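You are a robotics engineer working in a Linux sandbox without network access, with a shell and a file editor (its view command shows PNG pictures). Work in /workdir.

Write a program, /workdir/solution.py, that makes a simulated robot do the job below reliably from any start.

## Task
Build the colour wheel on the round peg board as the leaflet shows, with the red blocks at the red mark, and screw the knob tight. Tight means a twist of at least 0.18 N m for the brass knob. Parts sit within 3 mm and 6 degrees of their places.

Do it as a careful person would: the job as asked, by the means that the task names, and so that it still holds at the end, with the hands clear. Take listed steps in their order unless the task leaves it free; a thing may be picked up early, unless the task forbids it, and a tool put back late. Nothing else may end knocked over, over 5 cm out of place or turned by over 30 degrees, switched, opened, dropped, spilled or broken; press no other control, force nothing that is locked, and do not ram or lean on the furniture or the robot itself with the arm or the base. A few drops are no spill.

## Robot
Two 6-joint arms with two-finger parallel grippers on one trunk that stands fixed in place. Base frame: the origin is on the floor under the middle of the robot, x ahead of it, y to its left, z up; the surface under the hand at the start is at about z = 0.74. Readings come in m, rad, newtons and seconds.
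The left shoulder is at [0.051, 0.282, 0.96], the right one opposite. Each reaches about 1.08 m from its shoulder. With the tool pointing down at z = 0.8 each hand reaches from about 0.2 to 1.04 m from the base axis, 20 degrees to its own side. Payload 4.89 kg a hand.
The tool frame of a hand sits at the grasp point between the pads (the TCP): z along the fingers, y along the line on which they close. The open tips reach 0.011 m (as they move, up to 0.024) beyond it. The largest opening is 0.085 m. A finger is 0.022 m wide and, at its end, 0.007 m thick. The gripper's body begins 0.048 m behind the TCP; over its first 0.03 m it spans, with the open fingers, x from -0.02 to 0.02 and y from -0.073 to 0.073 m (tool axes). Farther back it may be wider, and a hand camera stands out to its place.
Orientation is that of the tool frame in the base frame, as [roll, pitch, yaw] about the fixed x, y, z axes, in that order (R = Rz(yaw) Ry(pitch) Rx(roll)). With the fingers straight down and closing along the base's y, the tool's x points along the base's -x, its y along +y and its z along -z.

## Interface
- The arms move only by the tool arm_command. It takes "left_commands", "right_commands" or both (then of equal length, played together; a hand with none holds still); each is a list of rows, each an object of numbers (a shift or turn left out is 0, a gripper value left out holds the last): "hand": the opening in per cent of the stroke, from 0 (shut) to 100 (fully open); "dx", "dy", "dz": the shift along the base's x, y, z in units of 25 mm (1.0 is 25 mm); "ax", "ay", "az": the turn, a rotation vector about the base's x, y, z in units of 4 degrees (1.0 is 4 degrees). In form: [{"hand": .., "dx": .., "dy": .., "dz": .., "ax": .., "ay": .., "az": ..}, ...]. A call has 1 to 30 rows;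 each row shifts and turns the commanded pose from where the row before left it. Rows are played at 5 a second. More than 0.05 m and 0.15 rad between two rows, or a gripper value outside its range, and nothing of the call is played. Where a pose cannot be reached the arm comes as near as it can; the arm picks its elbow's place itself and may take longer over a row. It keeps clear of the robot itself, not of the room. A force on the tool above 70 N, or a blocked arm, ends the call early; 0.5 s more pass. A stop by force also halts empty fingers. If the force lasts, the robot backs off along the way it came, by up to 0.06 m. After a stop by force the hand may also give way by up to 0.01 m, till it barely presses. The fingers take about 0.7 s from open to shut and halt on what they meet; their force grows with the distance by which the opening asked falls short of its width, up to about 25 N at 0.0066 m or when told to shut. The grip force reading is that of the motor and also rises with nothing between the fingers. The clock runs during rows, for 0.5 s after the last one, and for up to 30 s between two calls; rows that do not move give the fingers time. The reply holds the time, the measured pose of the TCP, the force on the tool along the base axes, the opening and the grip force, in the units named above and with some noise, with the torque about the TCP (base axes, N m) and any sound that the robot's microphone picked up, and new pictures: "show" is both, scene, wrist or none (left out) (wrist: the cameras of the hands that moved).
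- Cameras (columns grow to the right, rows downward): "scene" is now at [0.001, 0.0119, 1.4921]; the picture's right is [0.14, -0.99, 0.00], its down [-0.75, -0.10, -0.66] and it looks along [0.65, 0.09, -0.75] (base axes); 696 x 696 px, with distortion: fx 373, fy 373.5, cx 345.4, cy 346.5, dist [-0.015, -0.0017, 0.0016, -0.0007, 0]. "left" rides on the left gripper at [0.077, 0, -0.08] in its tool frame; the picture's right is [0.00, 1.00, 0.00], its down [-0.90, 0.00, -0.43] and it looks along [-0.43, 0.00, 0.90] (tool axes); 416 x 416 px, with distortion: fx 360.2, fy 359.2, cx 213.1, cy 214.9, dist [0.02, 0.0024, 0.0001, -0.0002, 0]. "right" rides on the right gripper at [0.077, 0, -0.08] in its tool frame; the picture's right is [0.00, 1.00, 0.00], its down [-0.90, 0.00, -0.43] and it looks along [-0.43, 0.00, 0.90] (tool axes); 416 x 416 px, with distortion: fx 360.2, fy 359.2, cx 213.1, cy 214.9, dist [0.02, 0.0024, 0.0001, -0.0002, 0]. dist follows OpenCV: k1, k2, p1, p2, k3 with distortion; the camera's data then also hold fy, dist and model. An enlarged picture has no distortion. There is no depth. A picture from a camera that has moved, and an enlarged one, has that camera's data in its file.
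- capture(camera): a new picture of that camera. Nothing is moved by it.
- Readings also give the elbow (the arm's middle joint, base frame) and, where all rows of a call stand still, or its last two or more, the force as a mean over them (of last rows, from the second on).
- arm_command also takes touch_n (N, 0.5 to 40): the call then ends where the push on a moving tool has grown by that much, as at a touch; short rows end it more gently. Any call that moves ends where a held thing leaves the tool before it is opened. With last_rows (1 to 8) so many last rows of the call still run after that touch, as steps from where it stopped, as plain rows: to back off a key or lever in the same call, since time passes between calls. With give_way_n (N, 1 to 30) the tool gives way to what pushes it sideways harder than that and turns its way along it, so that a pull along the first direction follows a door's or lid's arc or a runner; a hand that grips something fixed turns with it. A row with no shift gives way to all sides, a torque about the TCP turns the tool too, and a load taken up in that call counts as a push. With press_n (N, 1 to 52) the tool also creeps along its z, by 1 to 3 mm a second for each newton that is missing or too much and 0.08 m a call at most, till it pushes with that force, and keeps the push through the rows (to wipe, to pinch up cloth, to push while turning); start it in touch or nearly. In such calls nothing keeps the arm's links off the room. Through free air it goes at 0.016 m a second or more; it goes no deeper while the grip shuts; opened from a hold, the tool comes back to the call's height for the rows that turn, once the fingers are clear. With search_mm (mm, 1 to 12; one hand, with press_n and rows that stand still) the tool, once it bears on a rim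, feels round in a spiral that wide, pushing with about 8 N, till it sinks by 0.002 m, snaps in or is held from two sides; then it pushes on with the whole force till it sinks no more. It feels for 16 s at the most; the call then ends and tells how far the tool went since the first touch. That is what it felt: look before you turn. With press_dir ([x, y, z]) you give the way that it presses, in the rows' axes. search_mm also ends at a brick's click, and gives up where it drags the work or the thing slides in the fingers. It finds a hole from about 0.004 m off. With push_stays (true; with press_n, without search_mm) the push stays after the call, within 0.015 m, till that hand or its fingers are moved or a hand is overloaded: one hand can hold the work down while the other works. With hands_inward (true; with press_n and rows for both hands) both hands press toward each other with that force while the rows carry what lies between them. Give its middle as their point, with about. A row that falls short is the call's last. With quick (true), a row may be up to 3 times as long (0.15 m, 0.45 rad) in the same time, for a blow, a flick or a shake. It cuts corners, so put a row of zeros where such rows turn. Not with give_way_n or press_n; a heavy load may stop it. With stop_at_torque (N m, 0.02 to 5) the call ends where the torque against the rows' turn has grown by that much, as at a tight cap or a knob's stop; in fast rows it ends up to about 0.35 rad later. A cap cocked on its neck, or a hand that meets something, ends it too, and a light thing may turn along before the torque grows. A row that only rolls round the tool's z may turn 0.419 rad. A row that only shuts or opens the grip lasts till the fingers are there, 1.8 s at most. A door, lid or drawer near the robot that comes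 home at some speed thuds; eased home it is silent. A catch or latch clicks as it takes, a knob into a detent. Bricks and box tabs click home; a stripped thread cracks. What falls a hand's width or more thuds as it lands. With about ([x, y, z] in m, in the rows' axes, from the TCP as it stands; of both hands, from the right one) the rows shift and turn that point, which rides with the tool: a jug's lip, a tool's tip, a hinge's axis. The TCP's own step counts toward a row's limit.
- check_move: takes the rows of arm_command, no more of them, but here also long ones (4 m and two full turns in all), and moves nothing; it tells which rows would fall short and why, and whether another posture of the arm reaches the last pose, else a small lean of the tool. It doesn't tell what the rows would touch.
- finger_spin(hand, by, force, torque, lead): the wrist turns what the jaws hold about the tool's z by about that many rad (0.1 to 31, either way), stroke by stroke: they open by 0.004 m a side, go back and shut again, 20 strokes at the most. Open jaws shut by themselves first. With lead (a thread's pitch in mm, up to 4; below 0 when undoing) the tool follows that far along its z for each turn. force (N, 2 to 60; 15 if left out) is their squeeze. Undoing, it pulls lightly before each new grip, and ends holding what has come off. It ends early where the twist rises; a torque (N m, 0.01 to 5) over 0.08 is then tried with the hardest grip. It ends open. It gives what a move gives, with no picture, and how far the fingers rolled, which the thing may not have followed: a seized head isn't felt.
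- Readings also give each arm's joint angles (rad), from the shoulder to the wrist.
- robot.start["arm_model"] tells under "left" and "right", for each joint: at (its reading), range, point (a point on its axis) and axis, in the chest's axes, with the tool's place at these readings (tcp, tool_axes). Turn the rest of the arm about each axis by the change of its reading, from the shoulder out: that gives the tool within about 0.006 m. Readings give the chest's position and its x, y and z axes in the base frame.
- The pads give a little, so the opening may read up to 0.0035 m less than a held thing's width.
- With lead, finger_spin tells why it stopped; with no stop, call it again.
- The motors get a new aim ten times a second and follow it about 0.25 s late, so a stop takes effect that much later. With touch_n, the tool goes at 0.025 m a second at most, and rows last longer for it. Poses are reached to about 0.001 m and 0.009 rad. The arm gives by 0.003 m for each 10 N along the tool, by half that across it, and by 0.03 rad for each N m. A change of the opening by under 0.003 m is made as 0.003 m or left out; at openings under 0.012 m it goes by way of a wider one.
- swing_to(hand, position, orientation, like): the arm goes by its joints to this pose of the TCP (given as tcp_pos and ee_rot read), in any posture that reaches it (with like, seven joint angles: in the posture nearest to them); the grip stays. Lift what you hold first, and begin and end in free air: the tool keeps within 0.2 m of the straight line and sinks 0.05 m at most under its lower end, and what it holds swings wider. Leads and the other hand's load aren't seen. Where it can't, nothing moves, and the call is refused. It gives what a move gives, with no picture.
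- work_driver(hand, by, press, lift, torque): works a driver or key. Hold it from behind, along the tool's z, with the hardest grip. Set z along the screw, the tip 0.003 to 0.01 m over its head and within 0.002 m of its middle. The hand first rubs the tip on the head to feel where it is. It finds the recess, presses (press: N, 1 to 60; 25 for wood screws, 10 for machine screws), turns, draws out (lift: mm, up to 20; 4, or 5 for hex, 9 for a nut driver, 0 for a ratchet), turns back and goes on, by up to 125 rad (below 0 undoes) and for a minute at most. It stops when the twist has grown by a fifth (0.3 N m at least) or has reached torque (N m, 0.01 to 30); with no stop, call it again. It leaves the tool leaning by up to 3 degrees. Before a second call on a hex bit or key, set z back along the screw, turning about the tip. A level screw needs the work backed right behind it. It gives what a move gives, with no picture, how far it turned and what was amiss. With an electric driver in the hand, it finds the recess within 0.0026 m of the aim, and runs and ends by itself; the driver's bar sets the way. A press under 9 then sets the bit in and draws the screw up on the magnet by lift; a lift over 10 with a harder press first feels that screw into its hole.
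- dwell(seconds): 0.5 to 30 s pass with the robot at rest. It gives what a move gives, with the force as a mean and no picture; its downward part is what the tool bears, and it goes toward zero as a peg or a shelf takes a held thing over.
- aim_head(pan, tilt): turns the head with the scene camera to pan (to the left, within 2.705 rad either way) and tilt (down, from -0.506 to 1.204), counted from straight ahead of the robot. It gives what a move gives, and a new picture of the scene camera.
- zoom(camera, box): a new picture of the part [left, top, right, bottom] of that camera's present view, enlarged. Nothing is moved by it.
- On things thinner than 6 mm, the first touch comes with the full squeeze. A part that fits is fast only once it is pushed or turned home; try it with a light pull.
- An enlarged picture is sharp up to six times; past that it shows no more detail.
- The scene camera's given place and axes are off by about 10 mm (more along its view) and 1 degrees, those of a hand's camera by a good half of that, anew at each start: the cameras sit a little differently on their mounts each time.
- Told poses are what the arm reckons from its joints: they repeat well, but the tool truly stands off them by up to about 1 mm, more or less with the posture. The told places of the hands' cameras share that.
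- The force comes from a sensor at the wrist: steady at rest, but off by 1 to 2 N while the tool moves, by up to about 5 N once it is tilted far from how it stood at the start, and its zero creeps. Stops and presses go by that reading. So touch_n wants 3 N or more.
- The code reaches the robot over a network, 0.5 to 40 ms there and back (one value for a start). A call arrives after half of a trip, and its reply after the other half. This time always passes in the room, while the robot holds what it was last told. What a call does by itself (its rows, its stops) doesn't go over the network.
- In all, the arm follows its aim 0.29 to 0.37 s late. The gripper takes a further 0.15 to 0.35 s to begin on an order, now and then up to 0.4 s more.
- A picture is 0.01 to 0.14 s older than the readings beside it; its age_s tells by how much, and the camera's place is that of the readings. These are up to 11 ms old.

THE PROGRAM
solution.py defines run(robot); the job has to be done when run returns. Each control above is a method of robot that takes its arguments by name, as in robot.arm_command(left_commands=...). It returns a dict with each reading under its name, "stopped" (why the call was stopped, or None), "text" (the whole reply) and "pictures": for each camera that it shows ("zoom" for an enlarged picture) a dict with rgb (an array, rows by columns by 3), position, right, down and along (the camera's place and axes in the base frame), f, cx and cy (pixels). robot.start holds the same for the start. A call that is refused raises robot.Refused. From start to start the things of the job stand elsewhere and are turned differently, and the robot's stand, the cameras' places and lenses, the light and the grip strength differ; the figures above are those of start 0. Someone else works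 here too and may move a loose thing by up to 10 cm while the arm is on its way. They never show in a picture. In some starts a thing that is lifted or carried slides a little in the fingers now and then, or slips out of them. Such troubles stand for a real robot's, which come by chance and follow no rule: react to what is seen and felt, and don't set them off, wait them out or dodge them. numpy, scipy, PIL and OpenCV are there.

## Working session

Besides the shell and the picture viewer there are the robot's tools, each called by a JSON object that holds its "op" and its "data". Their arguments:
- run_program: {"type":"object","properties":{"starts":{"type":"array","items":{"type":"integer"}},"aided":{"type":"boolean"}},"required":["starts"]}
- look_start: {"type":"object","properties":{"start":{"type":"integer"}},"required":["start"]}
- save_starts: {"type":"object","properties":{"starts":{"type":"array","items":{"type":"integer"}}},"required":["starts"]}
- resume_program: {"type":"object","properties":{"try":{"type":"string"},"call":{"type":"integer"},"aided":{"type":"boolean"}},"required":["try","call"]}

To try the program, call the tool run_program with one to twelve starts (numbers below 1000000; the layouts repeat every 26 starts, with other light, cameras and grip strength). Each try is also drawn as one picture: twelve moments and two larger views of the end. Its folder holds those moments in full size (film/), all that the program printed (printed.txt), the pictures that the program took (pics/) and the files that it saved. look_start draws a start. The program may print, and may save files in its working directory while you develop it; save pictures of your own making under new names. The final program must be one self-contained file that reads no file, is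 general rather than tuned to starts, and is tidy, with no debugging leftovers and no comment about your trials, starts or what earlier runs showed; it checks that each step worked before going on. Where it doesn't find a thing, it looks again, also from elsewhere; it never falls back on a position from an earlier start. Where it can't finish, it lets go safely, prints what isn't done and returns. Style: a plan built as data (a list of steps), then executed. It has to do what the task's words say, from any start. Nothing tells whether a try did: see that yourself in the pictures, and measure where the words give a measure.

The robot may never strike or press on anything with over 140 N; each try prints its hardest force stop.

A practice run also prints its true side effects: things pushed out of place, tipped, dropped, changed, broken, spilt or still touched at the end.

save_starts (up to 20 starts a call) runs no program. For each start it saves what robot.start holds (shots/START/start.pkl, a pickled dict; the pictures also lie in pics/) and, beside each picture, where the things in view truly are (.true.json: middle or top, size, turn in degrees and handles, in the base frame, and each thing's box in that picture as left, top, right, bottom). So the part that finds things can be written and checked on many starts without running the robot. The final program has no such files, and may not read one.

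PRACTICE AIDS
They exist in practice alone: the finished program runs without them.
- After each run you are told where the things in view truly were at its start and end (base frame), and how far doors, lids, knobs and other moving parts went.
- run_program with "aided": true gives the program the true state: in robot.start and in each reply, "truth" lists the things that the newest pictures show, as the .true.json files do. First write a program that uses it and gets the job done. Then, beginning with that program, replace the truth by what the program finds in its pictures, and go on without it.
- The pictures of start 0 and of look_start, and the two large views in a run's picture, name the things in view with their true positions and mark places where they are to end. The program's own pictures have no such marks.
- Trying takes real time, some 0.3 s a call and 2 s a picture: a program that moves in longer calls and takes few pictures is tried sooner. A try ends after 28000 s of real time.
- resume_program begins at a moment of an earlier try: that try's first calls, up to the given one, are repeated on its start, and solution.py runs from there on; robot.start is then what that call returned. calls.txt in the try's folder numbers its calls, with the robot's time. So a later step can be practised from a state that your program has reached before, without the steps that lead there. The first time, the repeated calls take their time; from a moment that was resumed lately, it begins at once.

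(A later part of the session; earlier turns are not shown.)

```bash
cd /workdir/dev; cat p4_find.py p5_world.py
```

```text
# ---------------------------------------------------------------- finding things in a picture

def level_grid(low, high, z, pitch):
    x, y = np.meshgrid(np.arange(low[0], high[0], pitch), np.arange(low[1], high[1], pitch), indexing="ij")
    return np.stack([x, y, np.full_like(x, z)], -1)


def of_hue(tints, hue, strengths, width=20 * DEG):
    """Which tints are of this hue and strength."""
    near = abs(np.angle(tints * np.exp(-1j * hue))) < width
    return near & (abs(tints) > strengths[0]) & (abs(tints) < strengths[1])


def white_of(view, points):
    """The camera's colour cast, from points most of which lie on the grey table."""
    tints = view.colours(points[view.sees(points)])[1] + view.white
    tints = tints[abs(tints) <= np.percentile(abs(tints), 70)]
    return np.median(tints.real) + 1j * np.median(tints.imag)


def find_board(view, z, seated=()):
    """The board's rough pose, from its round wooden rim, the red mark and the blocks on it."""
    pitch = 3 * MM
    grid = level_grid((0.4, -0.8), (1.3, 0.8), z, pitch)
    wood = of_hue(view.colours(grid)[1], WOOD_HUE, (0.3, 0.95), 15 * DEG) - 0.3
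    wood = wood * view.sees(grid.reshape(-1, 3)).reshape(wood.shape)
    out = norm(np.mgrid[-50:51, -50:51], axis=0) * pitch - BOARD_RADIUS
    inner, outer = (out < 0) & (out > -15 * MM), (out > 0) & (out < 24 * MM)
    score = cv2.filter2D(wood, -1, inner / inner.sum() - outer / outer.sum(), borderType=cv2.BORDER_CONSTANT)
    if score.max() < 0.45:
        return None
    middle = grid[np.unravel_index(score.argmax(), score.shape)]
    probes = [((x * MM, y * MM, 0), WHEEL["red"] * DEG) for x in (102, 107, 112, 117) for y in (-10, 0, 10)]
    probes += [(part.seat[:3, 3] + part.kind.height * UP, part.hue) for part in seated if not part.kind.is_round] * 3
    spots, hues = (np.array(column) for column in zip(*probes))
    yaws = np.arange(180) * 2 * DEG
    tints = view.colours(np.array([apply(flat(*middle, yaw), spots) for yaw in yaws]))[1]
    votes = ndimage.uniform_filter1d(of_hue(tints, hues, (0.2, 9)).sum(1) * 1.0, 7, mode="wrap")
    return flat(*middle, np.angle(np.exp(1j * yaws[votes >= 0.85 * votes.max()]).sum()))


def looks_like(view, part, frame, bodies=()):
    """Whether the top of a part at this pose shows that part's colour."""
    kind = part.kind
    top = apply(frame, ring(0.33 * kind.width, kind.height, 16))
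    top = top[view.sees(top, bodies)]
    if len(top) < 4:
        return False
    light, tints = view.colours(top)
    if kind.shades is None:
        return of_hue(tints, part.hue, kind.strengths, 14 * DEG).mean() > 0.55
    around = apply(frame, ring(kind.width / 2 + 22 * MM, 0))
    shade = np.exp(np.median(light) - np.median(view.colours(around)[0]))
    return np.median(abs(tints)) < kind.strengths[1] and kind.shades[0] < shade < kind.shades[1]


def confirm(view, part, guess, bodies=(), reaches=(7, 4, 2, 1.5)):
    """The fit of a part that lies near the guess, or None if the picture does not bear it out."""
    kind = part.kind
    spreads = (8 * MM, 8 * MM, 0, 0, 0, 0 if kind.is_round else 10 * DEG)
    fit = fit_pose(view, kind.solid.edges, guess, spreads, reaches, bodies)
    sure = fit.support > (0.45 if kind.is_round else 0.7) and fit.count >= 20
    return fit if sure and looks_like(view, part, fit.frame, bodies) else None


def bores(view):
    """The pixels of small dark spots."""
    light = view.logs.mean(2)
    depth = cv2.GaussianBlur(cv2.morphologyEx(light, cv2.MORPH_BLACKHAT, np.ones((25, 25))), (0, 0), 2.5)
    spots, count = ndimage.label(depth > 0.35)
    labels = np.arange(1, count + 1)
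    middles = ndimage.center_of_mass(depth, spots, labels)
    sizes = [[side.stop - side.start for side in box] for box in ndimage.find_objects(spots)]
    return [np.array(middle[::-1]) for middle, size in zip(middles, sizes) if 4 < max(size) < min(2 * min(size), 32)]


def patches(view, part):
    """The outlines of the well filled patches of about this part's colour."""
    mask = of_hue(view.tint(view.logs), part.hue, (0.8 * part.kind.strengths[0], 9), 16 * DEG).astype(np.uint8)
    mask = cv2.morphologyEx(mask, cv2.MORPH_OPEN, np.ones((3, 3)))
    for contour in cv2.findContours(mask, cv2.RETR_EXTERNAL, cv2.CHAIN_APPROX_SIMPLE)[0]:
        hull = cv2.convexHull(contour).astype(np.float32)
        if cv2.contourArea(contour) > max(100, 0.75 * cv2.contourArea(hull)):
            yield hull[:, 0]


def middle_of(outline):
    moments = cv2.moments(outline)
    return np.array([moments["m10"], moments["m01"]]) / moments["m00"]


def overlap(a, b):
    common = cv2.intersectConvexConvex(a, b)[0]
    return common / (cv2.contourArea(a) + cv2.contourArea(b) - common)


def match_outline(view, patch, solid, rest):
    """How well a body that rests so can cover the patch, and the pose in which it does."""
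    middle = middle_of(patch)
    spot = view.point_at(middle, apply(rest, solid.middle)[2])
    trials = []
    for yaw in np.arange(36) * 10 * DEG:
        frame = flat(spot[0], spot[1], 0, yaw) @ rest
        outline = view.outline(solid, frame)
        slip = (middle - middle_of(outline)).astype(np.float32)
        trials.append((overlap(outline + slip, patch), yaw, slip, frame))
    share, _, slip, frame = max(trials, key=lambda trial: trial[:2])
    return share, shifted(frame, view.point_at(middle + slip, spot[2]) - spot)


def in_sight(view, part, frame, bodies=()):
    """The share of a part that the picture can show."""
    return view.sees(apply(frame, part.kind.solid.corners), bodies).mean()


def find_part(view, part, level):
    """The fits of all things on the table that look like this part."""
    kind = part.kind
    if kind.shades is None:
        matches = [match_outline(view, patch, kind.solid, pose(level * UP)) for patch in patches(view, part)]
        guesses = [frame for share, frame in matches if share > 0.62]
    else:
        guesses = [flat(*view.point_at(pixel, level + kind.height)[:2], level) for pixel in bores(view)]
        guesses = [guess for guess in guesses if looks_like(view, part, guess)]
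    return [fit for fit in (confirm(view, part, guess) for guess in guesses if in_sight(view, part, guess) > 0.7) if fit]


def find_held(view, solid, guess, pinch_point):
    """The pose of a body that may have slid and swung between the pads, or None."""
    steady = fit_pose(view, solid.edges, guess, (3 * MM, 0.5 * MM, 2 * MM, 0.3 * DEG, 0.5 * DEG, 0.3 * DEG),
                      (10, 6, 3, 2, 1.5), pivot=pinch_point)
    if steady.support > 0.85:
        return steady.frame
    starts = [pinch_point @ nudge((x * MM, 0, z * MM, 0, swing * DEG, 0)) @ inv(pinch_point) @ guess
              for x in (0, -6, 6) for z in (0, 6) for swing in (0, -12, 12, -25, 25)]
    fits = [fit_pose(view, solid.edges, start, (3 * MM, 0.5 * MM, 3 * MM, 0.5 * DEG, 6 * DEG, 0.5 * DEG),
                     (10, 6, 3, 2, 1.5), pivot=pinch_point) for start in starts]
    best = max(fits, key=lambda fit: fit.support - 0.3 * norm(rotvec(inv(guess) @ fit.frame)))
    best = best if best.support > steady.support + 0.15 else steady
    return best.frame if best.support > 0.45 else None


# ---------------------------------------------------------------- what is known of the table

BOARD_PLAY = (2 * MM, 2 * MM, 0.7 * MM, 0, 0, DEG)
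SEAT_PLAY = (0.5 * MM, 0.5 * MM, 4 * MM, 4 * DEG, 4 * DEG, 2 * DEG)
LOW_CLUTTER = 0.09
TALL_CLUTTER = 0.3


class World:
    """The board, the parts, the bare table and the things on it that are no part of the job."""

    def __init__(self):
        self.level = TABLE_GUESS
        self.board = None
        self.parts = kit()
        self.clutter = np.zeros((0, 3))
        self.top = np.zeros((0, 3))
        self.bare = np.zeros((0, 3))

    def named(self, name):
        return next(part for part in self.parts if part.name == name)

    def seated(self):
        return [part for part in self.parts if part.seated]

    def loose(self):
        return [part for part in self.parts if not part.seated and part.frame is not None]

    def lost(self, but=None):
        return [part for part in self.parts if not part.seated and part.frame is None and part is not but]

    def free_pegs(self):
        return [part.seat for part in self.parts if not part.seated and not part.kind.is_round]

    def bodies(self, but=None):
        """The post and the parts, as pairs of solid and pose."""
        placed = [(part, self.board @ part.seat) for part in self.seated()] + [(p, p.frame) for p in self.loose()]
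        return [(POST, self.board)] + [(part.kind.solid, frame) for part, frame in placed if part is not but]

    def cloud(self, but=None):
        """Points on everything that a hand must keep clear of."""
        bodies = self.bodies(but) + [(BOARD, self.board)] + [(PEG, self.board @ seat) for seat in self.free_pegs()]
        return np.vstack([self.clutter] + [apply(frame, solid.skin) for solid, frame in bodies])

    def board_edges(self, but=None):
        pegs = [moved_edges(seat, PEG_TOP) for seat in self.free_pegs() if but is None or seat is not but.seat]
        tops = [moved_edges(part.seat, part.kind.top_edges[::2]) for part in self.seated() if part is not but]
        return np.concatenate([RIM_AND_MARK, *pegs, *tops])

    def track_board(self, view, but=None, reaches=(6, 3, 2, 1.5)):
        """Corrects the board's pose from a picture, and tells whether the picture bears it out."""
        guess = pose((*self.board[:2, 3], self.level + BOARD_HEIGHT), self.board[:3, :3])
        fit = fit_pose(view, self.board_edges(but), guess, BOARD_PLAY, reaches, self.bodies())
        found = fit.support > 0.5 and fit.count >= 60
        if found:
            self.board = fit.frame
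        return found

    def seat_error(self, view, part):
        """How far a picture shows the part to be from its seat, or None if it does not show it there."""
        seat, bodies = self.board @ part.seat, self.bodies(part)
        fit = fit_pose(view, part.kind.solid.edges, seat, SEAT_PLAY, (9, 5, 3, 2, 1.5), bodies)
        if fit.support < 0.45 or fit.count < 20:
            return None
        corners = part.kind.solid.corners
        return abs(apply(fit.frame, corners) - apply(seat, corners))[:, 2].max()

    def has_room(self, part, frame):
        """Whether a part could be lying there: on the table, and not inside another thing."""
        middle = apply(frame, part.kind.solid.middle)
        on_table = norm(self.top[:, :2] - middle[:2], axis=1).min() < 0.02
        inside = any(solid.distance(apply(inv(other), middle)) < 5 * MM for solid, other in self.bodies(part))
        return on_table and not inside and apart(frame, self.board) > BOARD_RADIUS

    def observe(self, view, held=None):
        """Corrects the loose parts that a picture shows, and looks in it for the lost ones."""
        for part in self.loose():
            bodies = self.bodies(part)
            if view.faces(part.frame[:3, 3]) and in_sight(view, part, part.frame, bodies) > 0.7:
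                fit = confirm(view, part, part.frame, bodies)
                if fit:
                    part.frame = fit.frame
                elif not looks_like(view, part, part.frame, bodies):
                    part.lose(part.frame)
        for part in self.lost(held):
            fits = [fit for fit in find_part(view, part, self.level)
                    if view.faces(fit.frame[:3, 3]) and self.has_room(part, fit.frame)]
            if fits:
                part.frame = max(fits, key=lambda fit: fit.support).frame

    def chart(self, view):
        """Finds the bare table in a picture from the head, and how high the rest may stand."""
        free = self.bare_pixels(view)
        grid = level_grid((0.3, -0.9), (1.35, 0.9), self.level, 0.015).reshape(-1, 3)
        table = cv2.erode(cv2.fillConvexPoly(0 * free, cv2.convexHull(cv2.findNonZero(free)), 1), np.ones((9, 9)))
        grid = grid[(sample(table, view.project(grid))[:, 0] > 0) & view.sees(grid)]
        heights = np.arange(0, TALL_CLUTTER, 0.015)
        columns = grid[:, None] + heights[:, None] * UP
        low, tall = (np.cumsum(sample(mask, view.project(columns))[..., 0], axis=1) == 0
                     for mask in (free, cv2.morphologyEx(free, cv2.MORPH_CLOSE, np.ones((71, 71)))))
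        self.top, self.bare = grid, grid[~low[:, 0]]
        self.clutter = columns[tall[:, -1:] | (low & (heights <= LOW_CLUTTER))]

    def bare_pixels(self, view):
        """The pixels that show the grey table or the kit, as far as they join up with the board."""
        light = cv2.GaussianBlur(view.logs.mean(2), (0, 0), 1.0)
        free = ((abs(view.tint(view.logs)) < 0.14) & (norm(np.gradient(light), axis=0) < 0.022)).astype(np.uint8)
        known = np.zeros_like(free)
        for solid, frame in self.bodies() + [(BOARD, self.board)]:
            cv2.fillConvexPoly(known, view.outline(solid, frame).round().astype(np.int32), 1)
        regions = ndimage.label(cv2.morphologyEx(free, cv2.MORPH_OPEN, np.ones((3, 3)))
                                | cv2.dilate(known, np.ones((11, 11))))[0]
        column, row = view.project(self.board[:3, 3]).round().astype(int)
        return cv2.morphologyEx((regions == regions[row, column]).astype(np.uint8), cv2.MORPH_CLOSE, np.ones((9, 9)))
```

```bash
cd /workdir/dev; cat p6_hand.py p7_plan.py
```

```text
# ---------------------------------------------------------------- arms and hands

STROKE = 85 * MM
ARM_LENGTH = 0.817
WRIST_LINK = 0.1
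WRIST_OFFSET = 0.134
WRIST_RADIUS = 0.065
HAND_LENGTH = 0.242
ROLL_LIMIT = 2.9
FINGER = Solid(np.vstack([cuboid((-11, 0, -6), (11, 7, 0)), cuboid((-11, 0, -38), (11, 13, -6)),
                          cuboid((-14, 0, -70), (14, 31, -46))]))
KNUCKLE = Solid(cuboid((-20, 30, -80), (20, 56, -42)))


class Mishap(Exception):
    """A step did not go as planned, and is to be begun again."""


def fingertip(gap):
    """How far the fingers reach beyond the TCP at this opening."""
    return np.sqrt(0.0575 ** 2 - (gap / 2 - 0.0057) ** 2) - 0.033


def fingers(tool, gap):
    """The bodies that stand in front of a hand's camera."""
    return [(solid, tool @ flat(0, 0, fingertip(gap), side) @ pose((0, offset, 0)))
            for solid, offset in ((FINGER, gap / 2), (KNUCKLE, 0)) for side in (0, np.pi)]


def hand_boxes(gap):
    """The half of the hand on the tool's +y side, as pairs of low and high corners."""
    y, z = gap / 2 / MM, fingertip(gap) / MM
    return MM * np.array([((-11, y, z - 6), (11, y + 7, z)),
                          ((-11, y, z - 38), (11, y + 13, z - 5)),
                          ((-14, y, z - 46), (14, y + 20, z - 38)),
                          ((-14, y, z - 75), (14, y + 31, z - 46)),
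                          ((-20, 0, -100), (20, 0.3 * y + 60, -48)),
                          ((-57, 0, -250), (42, 42, -80)),
                          ((40, 0, -117), (100, 16, -82))])


class Arm:
    """The build of one arm, with its elbow up and the middle link of its wrist pointing outward."""

    def __init__(self, side, start):
        self.side = side
        self.outward = 1 if side == "left" else -1
        chest = pose(start["chest position"], np.transpose(start["chest axes"]))
        self.shoulder = apply(chest, np.array(start["arm_model"][side]["point"][0]))

    def wrist(self, place, along):
        """The places of the wrist's three joints, and the direction of its middle link."""
        offset = -self.outward * WRIST_OFFSET
        last = place - HAND_LENGTH * along
        x, y, _ = np.moveaxis(last - self.shoulder, -1, 0)
        across = heading(np.arctan2(y, x) - np.arcsin(offset / np.hypot(x, y)) + np.pi / 2)
        link = unit(np.cross(along, across))
        middle = last - WRIST_LINK * link
        return np.stack([middle - offset * across, middle, last]), link

    def roll(self, tools):
        link = self.wrist(tools[..., :3, 3], tools[..., :3, 2])[1]
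        return np.arctan2((link * tools[..., :3, 1]).sum(-1), -(link * tools[..., :3, 0]).sum(-1))

    def slack(self, tools):
        """How much farther than to these poses the arm could stretch."""
        return ARM_LENGTH - norm(self.wrist(tools[..., :3, 3], tools[..., :3, 2])[0][0] - self.shoulder, axis=-1)

    def spare(self, tools):
        """As slack, but below zero where the last joint would pass its stop."""
        return np.where(abs(self.roll(tools)) < ROLL_LIMIT, self.slack(tools), -1.0)

    def within_reach(self, tools):
        """The poses, drawn toward the shoulder as far as need be."""
        tools = tools.copy()
        for _ in range(4):
            short = np.maximum(3 * MM - self.slack(tools), 0)
            tools[..., :2, 3] += short[..., None] * unit(self.shoulder[:2] - tools[..., :2, 3])
        return tools

    def line(self, a, b, pitch):
        """Poses on the straight way from a to b, without a; the last joint never passes its stop."""
        rolls = self.roll(a), self.roll(b)
        swing = np.hypot(rolls[1] - rolls[0], norm(b[:3, 2] - a[:3, 2]))
        count = int(np.ceil(max(norm(b[:3, 3] - a[:3, 3]), 0.3 * swing, MM) / pitch))
        shares = np.arange(1, count + 1)[:, None] / count
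        place, along = (a[:3, k] + shares * (b[:3, k] - a[:3, k]) for k in (3, 2))
        along = unit(along)
        link = self.wrist(place, along)[1]
        roll = rolls[0] + shares * (rolls[1] - rolls[0])
        x = -link * np.cos(roll) - np.cross(along, link) * np.sin(roll)
        tools = np.tile(np.eye(4), (count, 1, 1))
        tools[:, :3] = np.stack([x, np.cross(along, x), along, place], -1)
        return self.within_reach(tools)

    def clearance(self, tools, gap, cloud, level, load=None):
        """How near hand, wrist and load (a solid and its pose in the tool) come to the cloud or the table."""
        boxes = hand_boxes(gap)
        middles, halves = boxes.mean(1), (boxes[:, 1] - boxes[:, 0]) / 2
        least = 0.04
        for tool in tools:
            joints = self.wrist(tool[:3, 3], tool[:3, 2])[0]
            high = cloud[cloud[:, 2] > joints[:, 2].min() - WRIST_RADIUS - least]
            if len(high):
                least = min(least, cdist(joints, high).min() - WRIST_RADIUS)
            lowest = middles @ (tool[2, 0], -abs(tool[2, 1]), tool[2, 2]) - halves @ abs(tool[2, :3]) + tool[2, 3]
            least = min(least, lowest.min() - level, joints[:, 2].min() - WRIST_RADIUS - level)
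            near = (cloud - tool[:3, 3]) @ tool[:3, :3]
            near = near[(abs(near[:, 0] - 0.02) < 0.11) & (abs(near[:, 1]) < 0.1) & (near[:, 2] < 0.1)]
            if not len(near):
                continue
            if load:
                least = min(least, load[0].distance(apply(inv(load[1]), near)).min())
            near[:, 1] = abs(near[:, 1])
            out = abs(near[:, None] - middles) - halves
            least = min(least, (norm(np.maximum(out, 0), axis=-1) + np.minimum(out.max(-1), 0)).min())
        return least


class Hand(Arm):
    """One arm of the robot with its gripper and its camera."""

    def __init__(self, side, robot, readings):
        super().__init__(side, robot.start)
        self.robot = robot
        self.readings = readings
        self.aim = self.tool
        self.mount = np.eye(4)
        self.white = 0j
        self.lens = inv(self.tool) @ View(robot.start["pictures"][side], self.mount).told
        self.home = pose((0.42, self.outward * 0.58, 1.1), pointing_down(np.pi / 2))
        self.part = None
        self.hold = None

    @property
    def tool(self):
        angles = self.readings[f"{self.side}_ee_rot"]
        return pose(self.readings[f"{self.side}_tcp_pos"], Rotation.from_euler("xyz", angles).as_matrix())

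    @property
    def gap(self):
        return self.readings[f"{self.side}_finger_gap"]

    @property
    def twist(self):
        return self.readings[f"{self.side}_torque"][2]

    @property
    def load(self):
        return self.part and (self.part.kind.solid, self.hold)

    def call(self, control, **arguments):
        try:
            reply = getattr(self.robot, control)(**arguments)
        except self.robot.Refused as refusal:
            raise Mishap(f"{control} was refused: {refusal}") from refusal
        self.readings.update(reply)
        return reply

    def follow(self, tools, gap=None, **options):
        """Plays a row for each pose, and tells why the arm stopped early, if it did."""
        rows = []
        for a, b in zip([self.aim, *tools], tools):
            steps = (*(b[:3, 3] - a[:3, 3]) / (25 * MM), *rotvec(b @ inv(a)) / (4 * DEG))
            rows.append({key: round(float(step), 5) for key, step in zip(("dx", "dy", "dz", "ax", "ay", "az"), steps)})
        if gap is not None:
            rows[0]["hand"] = float(min(100 * gap / STROKE, 100))
        stopped = None
        for first in range(0, len(rows), 30):
            stopped = self.call("arm_command", **{f"{self.side}_commands": rows[first:first + 30]}, **options)["stopped"]
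            if stopped:
                break
        self.aim = self.tool if stopped else tools[-1]
        return stopped

    def glide(self, *corners, gap=None):
        """Goes briskly through free air, coming to rest at each corner."""
        legs = [self.line(a, b, 0.07) for a, b in zip([self.aim, *corners], corners)]
        stopped = self.follow([tool for leg in legs for tool in (*leg, leg[-1])], gap, quick=True)
        if stopped:
            raise Mishap(stopped)
        # Rows count from the commanded pose, which is never told, so aim is drawn toward the readings.
        miss = inv(self.aim) @ self.tool
        share = 0.4 if norm(miss[:3, 3]) < 1.5 * MM else 1.0
        self.aim = self.aim @ nudge(share * np.r_[miss[:3, 3], rotvec(miss)])

    def feel(self, *corners, force=7.0, pitch=4 * MM):
        """Goes slowly along the corners, and tells why it stopped early, if it did."""
        legs = [self.line(a, b, pitch) for a, b in zip([self.aim, *corners], corners)]
        return self.follow(np.concatenate(legs), touch_n=force)

    def search(self):
        """Feels round in a spiral, pressing down, till what is held sinks in."""
        self.follow([self.aim] * 2, press_n=9, search_mm=3, press_dir=[0, 0, -1])
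        self.aim = self.tool

    def set_gap(self, gap):
        self.follow([self.aim], gap)

    def look(self):
        picture = self.call("capture", camera=self.side)["pictures"][self.side]
        return View(picture, self.mount, fingers(self.tool, self.gap), self.white)


def pointing_down(yaw, lean=0.0):
    """The tool's axes for closing along the heading yaw; a lean above zero lifts the camera."""
    return turn((yaw - np.pi / 2) * UP) @ np.diag([-1.0, 1.0, -1.0]) @ turn((0, lean, 0))


# ---------------------------------------------------------------- choosing grips and ways

LEANS = np.array([0, 15, -15, 25, -25, 35, -35, 45, -45]) * DEG
OPEN_TO_TAKE = 11 * MM
OPEN_TO_LEAVE = 6 * MM
APPROACH = 30 * MM
LIFT = 20 * MM
SPARE = 6 * MM


@dataclass(eq=False)
class Grip:
    tool: np.ndarray    # in the part's frame
    width: float
    cost: float = 0.0


@dataclass
class Move:
    hand: Hand
    grip: Grip
    target: np.ndarray


def pinch(middle, yaw, lean, gap, floor, top):
    """The tool pose whose pads bear about the middle, between the heights floor and top."""
    axes = pointing_down(yaw, lean)
    pad = (np.mgrid[-11:12, 0:1, -36:1].reshape(3, -1).T * MM + fingertip(gap) * UP) @ axes.T
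    lift = floor - pad[:, 2].min()
    bearing = pad[pad[:, 2] + lift < top]
    return pose((*(middle - (bearing.min(0) + bearing.max(0)) / 2)[:2], lift), axes)


def grips_of(kind, leans=LEANS, askew=False):
    """Grips on two opposite faces; askew adds those on a block's end and the corner across from it."""
    if kind.is_round:
        yaws = np.arange(0, 360, 15)
    else:
        yaws = np.array([0, 180, 67.5, 247.5, 112.5, 292.5][:6 if askew else 2])
    grips = []
    for yaw in yaws * DEG:
        axis, corners = heading(yaw), kind.solid.corners
        spans = corners @ axis
        middle = (spans.min() + spans.max()) / 2 * axis
        on_corner = not kind.is_round and abs(axis[1]) > 0.1
        if on_corner:
            corner = corners[np.argmax(spans * np.sign(axis[0]) + 0.01 * corners[:, 0])]
            middle += corner - (corner @ axis) * axis
        for lean in leans:
            tool = pinch(middle, yaw, lean, np.ptp(spans), kind.floor, kind.height)
            grips.append(Grip(tool, np.ptp(spans), (lean / 0.5) ** 2 - min(lean, 0) + 3 * on_corner))
    return grips


def spun(frame, kind):
    """The pose; for a round part, all its turns about its axis."""
    return frame @ np.array([flat(0, 0, 0, yaw * DEG) for yaw in range(0, 360, 15 if kind.is_round else 360)])


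def rise_of(part):
    """From how high over its seat a part is lowered."""
    return (POST_HEIGHT - part.seat[2, 3] if part.kind.is_round else part.kind.height) + 6 * MM


def reach_cost(hand, tools, rise):
    """Grows as the arm nears its full stretch; infinite where it cannot work at the pose."""
    spare = np.minimum(hand.spare(raised(tools, rise)), hand.spare(backed(tools, APPROACH)))
    return np.where(spare > SPARE, np.maximum(1 - spare / 0.04, 0) * 2, np.inf)


@cache
def seat_grips(kind):
    """Beside the post the hand has to lean, and over the knob it has to stand upright."""
    return grips_of(kind, {PALE: LEANS[5:], KNOB: LEANS[:1]}.get(kind, LEANS))


class Planner:
    """Plans one part's moves while everything else stays where it is."""

    def __init__(self, world, hands, part):
        self.world, self.hands, self.part = world, hands, part
        self.cloud = world.cloud(but=part)
        self.known = {}

    def crowding(self, hand, tool, gap):
        """Grows as the open hand nears other things on its way in or out; infinite where it would touch."""
        key = (hand.side, tool.round(4).tobytes(), gap)
            tools = [backed(tool, distance) for distance in (0, 0.01, APPROACH)]
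            room = hand.clearance(tools, min(gap, STROKE), self.cloud, self.world.level)
            self.known[key] = np.inf if room < 0.8 * MM else 3 * max(1 - room / (6 * MM), 0) ** 2

    def best(self, start, targets, grips, rise, costs=0.0, hands=None, accept=None):
        """The cheapest move from the start, or from the hand if there is none, to one of the targets."""
        hands = hands or self.hands
        holds = np.array([grip.tool for grip in grips])
        puts = targets[:, None] @ holds
        table = []
        for hand in hands:
            picks = hand.tool if start is None else start @ holds
            cost = np.reshape(costs, (-1, 1)) + [grip.cost for grip in grips] + reach_cost(hand, puts, rise)
            cost += 0.3 * abs(hand.roll(puts) - hand.roll(picks)) + 0.1 * abs(hand.roll(picks) - hand.roll(hand.tool))
            table.append(cost + (0 if start is None else reach_cost(hand, picks, LIFT)) + (hand.side == "right"))
        table = np.array(table)
        choice, least = None, np.inf
        for h, t, g in zip(*np.unravel_index(np.argsort(table, axis=None), table.shape)):
            hand, grip, cost = hands[h], grips[g], table[h, t, g]
            if cost >= least or len(self.known) > 3000:
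                break
            if start is not None:
                cost += self.crowding(hand, start @ grip.tool, grip.width + OPEN_TO_TAKE)
            if cost < least:
                cost += self.crowding(hand, puts[t, g], grip.width + OPEN_TO_LEAVE)
            if cost < least and (accept is None or accept(targets[t])):
                choice, least = Move(hand, grip, targets[t]), cost
        return choice

    def to_seat(self, start):
        part = self.part
        return self.best(start, spun(self.world.board @ part.seat, part.kind), seat_grips(part.kind), rise_of(part))

    def spots(self, near, keep_out=None):
        """Poses on the bare table with room for the part, and what it costs to take it there."""
        bare = self.world.bare[::2]
        taken = self.cloud if keep_out is None else np.vstack([self.cloud, keep_out])
        room = cKDTree(taken[:, :2]).query(bare[:, :2])[0] - self.part.kind.solid.radius
        inland = cKDTree(self.world.bare).query_ball_point(bare, 0.055, return_length=True) > 38
        usable = (room > 12 * MM) & inland & (np.min([norm(bare - hand.shoulder, axis=1) for hand in self.hands], 0) < 0.95)
        costs = 5 * norm(bare - near[:3, 3], axis=1) + 40 * np.maximum(0.03 - room, 0)
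        yaws = np.arange(0, 360, 360 if self.part.kind.is_round else 30) * DEG
        frames = np.array([flat(x, y, self.world.level, yaw) for x, y, _ in bare[usable] for yaw in yaws])
        return frames.reshape(-1, 4, 4), np.repeat(costs[usable], len(yaws))

    def to_table(self, keep_out=None, handy=True):
        """A move to a free spot; a handy spot is one from which the part can go straight to its seat."""
        part = self.part
        spots, costs = self.spots(part.frame, keep_out)
        if handy:
            grips = seat_grips(part.kind)
            holds = np.array([grip.tool for grip in grips])
            seats = spun(self.world.board @ part.seat, part.kind)[:, None] @ holds
            costs += np.min([reach_cost(hand, spots[:, None] @ holds, LIFT) + [grip.cost for grip in grips]
                             + reach_cost(hand, seats, rise_of(part)).min(0) for hand in self.hands], axis=(0, 2))
        else:
            costs += 10 * abs(spots[:, 0, 3] - self.world.board[0, 3] + 0.15)
        order = np.argsort(costs)[:60 if part.kind.is_round else 900]
        targets, costs = spots[order], costs[order]
        if part.kind.is_round:
            targets, costs = np.concatenate([spun(spot, part.kind)[::2] for spot in targets]), np.repeat(costs, 12)
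        return self.best(part.frame, targets, grips_of(part.kind, askew=True), LIFT, costs,
                         accept=cache_by_pose(self.to_seat) if handy else None)

    def from_hand(self, hand, targets, rise, costs=0.0):
        """The best of the targets for the part as the hand now holds it."""
        return self.best(None, targets, [Grip(inv(hand.hold), hand.gap)], rise, costs, [hand])


def cache_by_pose(function):
    known = {}

    def cached(frame):
        key = frame.tobytes()
        if key not in known:
            known[key] = function(frame)
        return known[key]
    return cached


def route(world, hand, goal, gap):
    """The corners of the lowest way to the goal that stays clear of everything."""
    start, cloud = hand.aim, world.cloud()

    def room(tools):
        return hand.clearance(tools, max(gap, hand.gap), cloud, world.level, hand.load)

    wanted = min(0.012, room([start]) - MM, room([goal]) - MM)
    best, most = None, -np.inf
    for height in world.level + np.array([0, 0.1, 0.125, 0.15, 0.18, 0.22, 0.28, 0.36]):
        tops = [hand.within_reach(raised(end, height - end[2, 3])) for end in (start, goal) if height > end[2, 3] + MM]
        corners = [*tops, goal]
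        found = room(np.concatenate([hand.line(a, b, 0.012) for a, b in zip([start, *corners], corners)]))
        if found >= wanted:
            return corners
        if found > most:
            best, most = corners, found
    return best


def viewpoint(world, hand, point, distance, roll=None, slant=0.0):
    """A free tool pose whose camera looks at the point, with about this roll and slant; or None."""
    roll = hand.roll(hand.tool) if roll is None else roll
    tilts = [angle * heading(bearing) for angle in (15, 25, 35, 48) for bearing in np.arange(0, 360, 20) * DEG]
    cameras = np.array([pose(point, turn(tilt * DEG) @ pointing_down(yaw)) @ pose(-distance * UP)
                        for tilt in [np.zeros(3), *tilts] for yaw in np.arange(0, 360, 20) * DEG])
    tools = cameras @ inv(hand.lens)
    costs = (3 * abs(np.arccos(-cameras[:, 2, 2].clip(-1, 1)) - slant) + abs(hand.roll(tools) - roll)
             + 2 * np.arccos(-tools[:, 2, 2].clip(-1, 1)) ** 2 + np.where(hand.spare(tools) > 0.015, 0, np.inf))
    cloud = world.cloud()
    for index in np.argsort(costs)[:min(60, np.isfinite(costs).sum())]:
        if hand.clearance([tools[index]], STROKE, cloud, world.level, hand.load) > 0.02:
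            return tools[index]
    return None


def board_shift(world, hands, origin):
    """The cheapest shift of the board that brings all empty seats within reach, and the parts in its way."""
    works = [raised(world.board @ part.seat @ np.array([grip.tool for grip in seat_grips(part.kind)]), rise_of(part))
             for part in world.parts if not part.seated]

    def spare(shifts):
        moves = np.array([pose(shift) for shift in shifts])[:, None]
        return np.min([np.max([hand.spare(moves @ tools) for hand in hands], axis=(0, 2)) for tools in works], axis=0)

    if spare([np.zeros(3)]) > 1.3 * SPARE:
        return np.zeros(3), []
    shifts = level_grid((-0.14, -0.14), (0.141, 0.141), 0, 0.007).reshape(-1, 3)
    ends = world.board[:2, 3] + shifts[:, :2]
    costs = norm(shifts, axis=1) + 3 * np.maximum(norm(ends - origin[:2, 3], axis=1) - 0.04, 0)
    costs[spare(shifts) < 3 * SPARE] = np.inf

    def in_the_way(points):
        tree = cKDTree(points[:, :2])
        return np.minimum(tree.query(ends)[0], tree.query((ends + world.board[:2, 3]) / 2)[0]) < BOARD_RADIUS + 6 * MM

    blocked = {part: in_the_way(apply(part.frame, part.kind.solid.skin)) for part in world.loose()}
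    costs += 0.03 * sum(blocked.values()) + (in_the_way(world.clutter) if len(world.clutter) else 0)
    best = np.argmin(costs)
    return shifts[best] if costs[best] < 1 else None, [part for part in blocked if blocked[part][best]]


def to_post(world, hands, shift):
    """A move that grips the post, over all that is on it, and shifts the board by it."""
    stack = [part.seat[2, 3] + part.kind.height for part in world.seated()]
    floor = max([45 * MM, *stack]) + 3 * MM
    grips = [Grip(pinch(np.zeros(3), yaw, lean, 8 * MM, floor, POST_HEIGHT), 8 * MM, abs(lean) + abs(np.cross(heading(yaw), unit(shift))[2]))
             for yaw in np.arange(0, 360, 15) * DEG for lean in LEANS[:5]]
    return Planner(world, hands, None).best(world.board, shifted(world.board, shift)[None], grips, LIFT)
```

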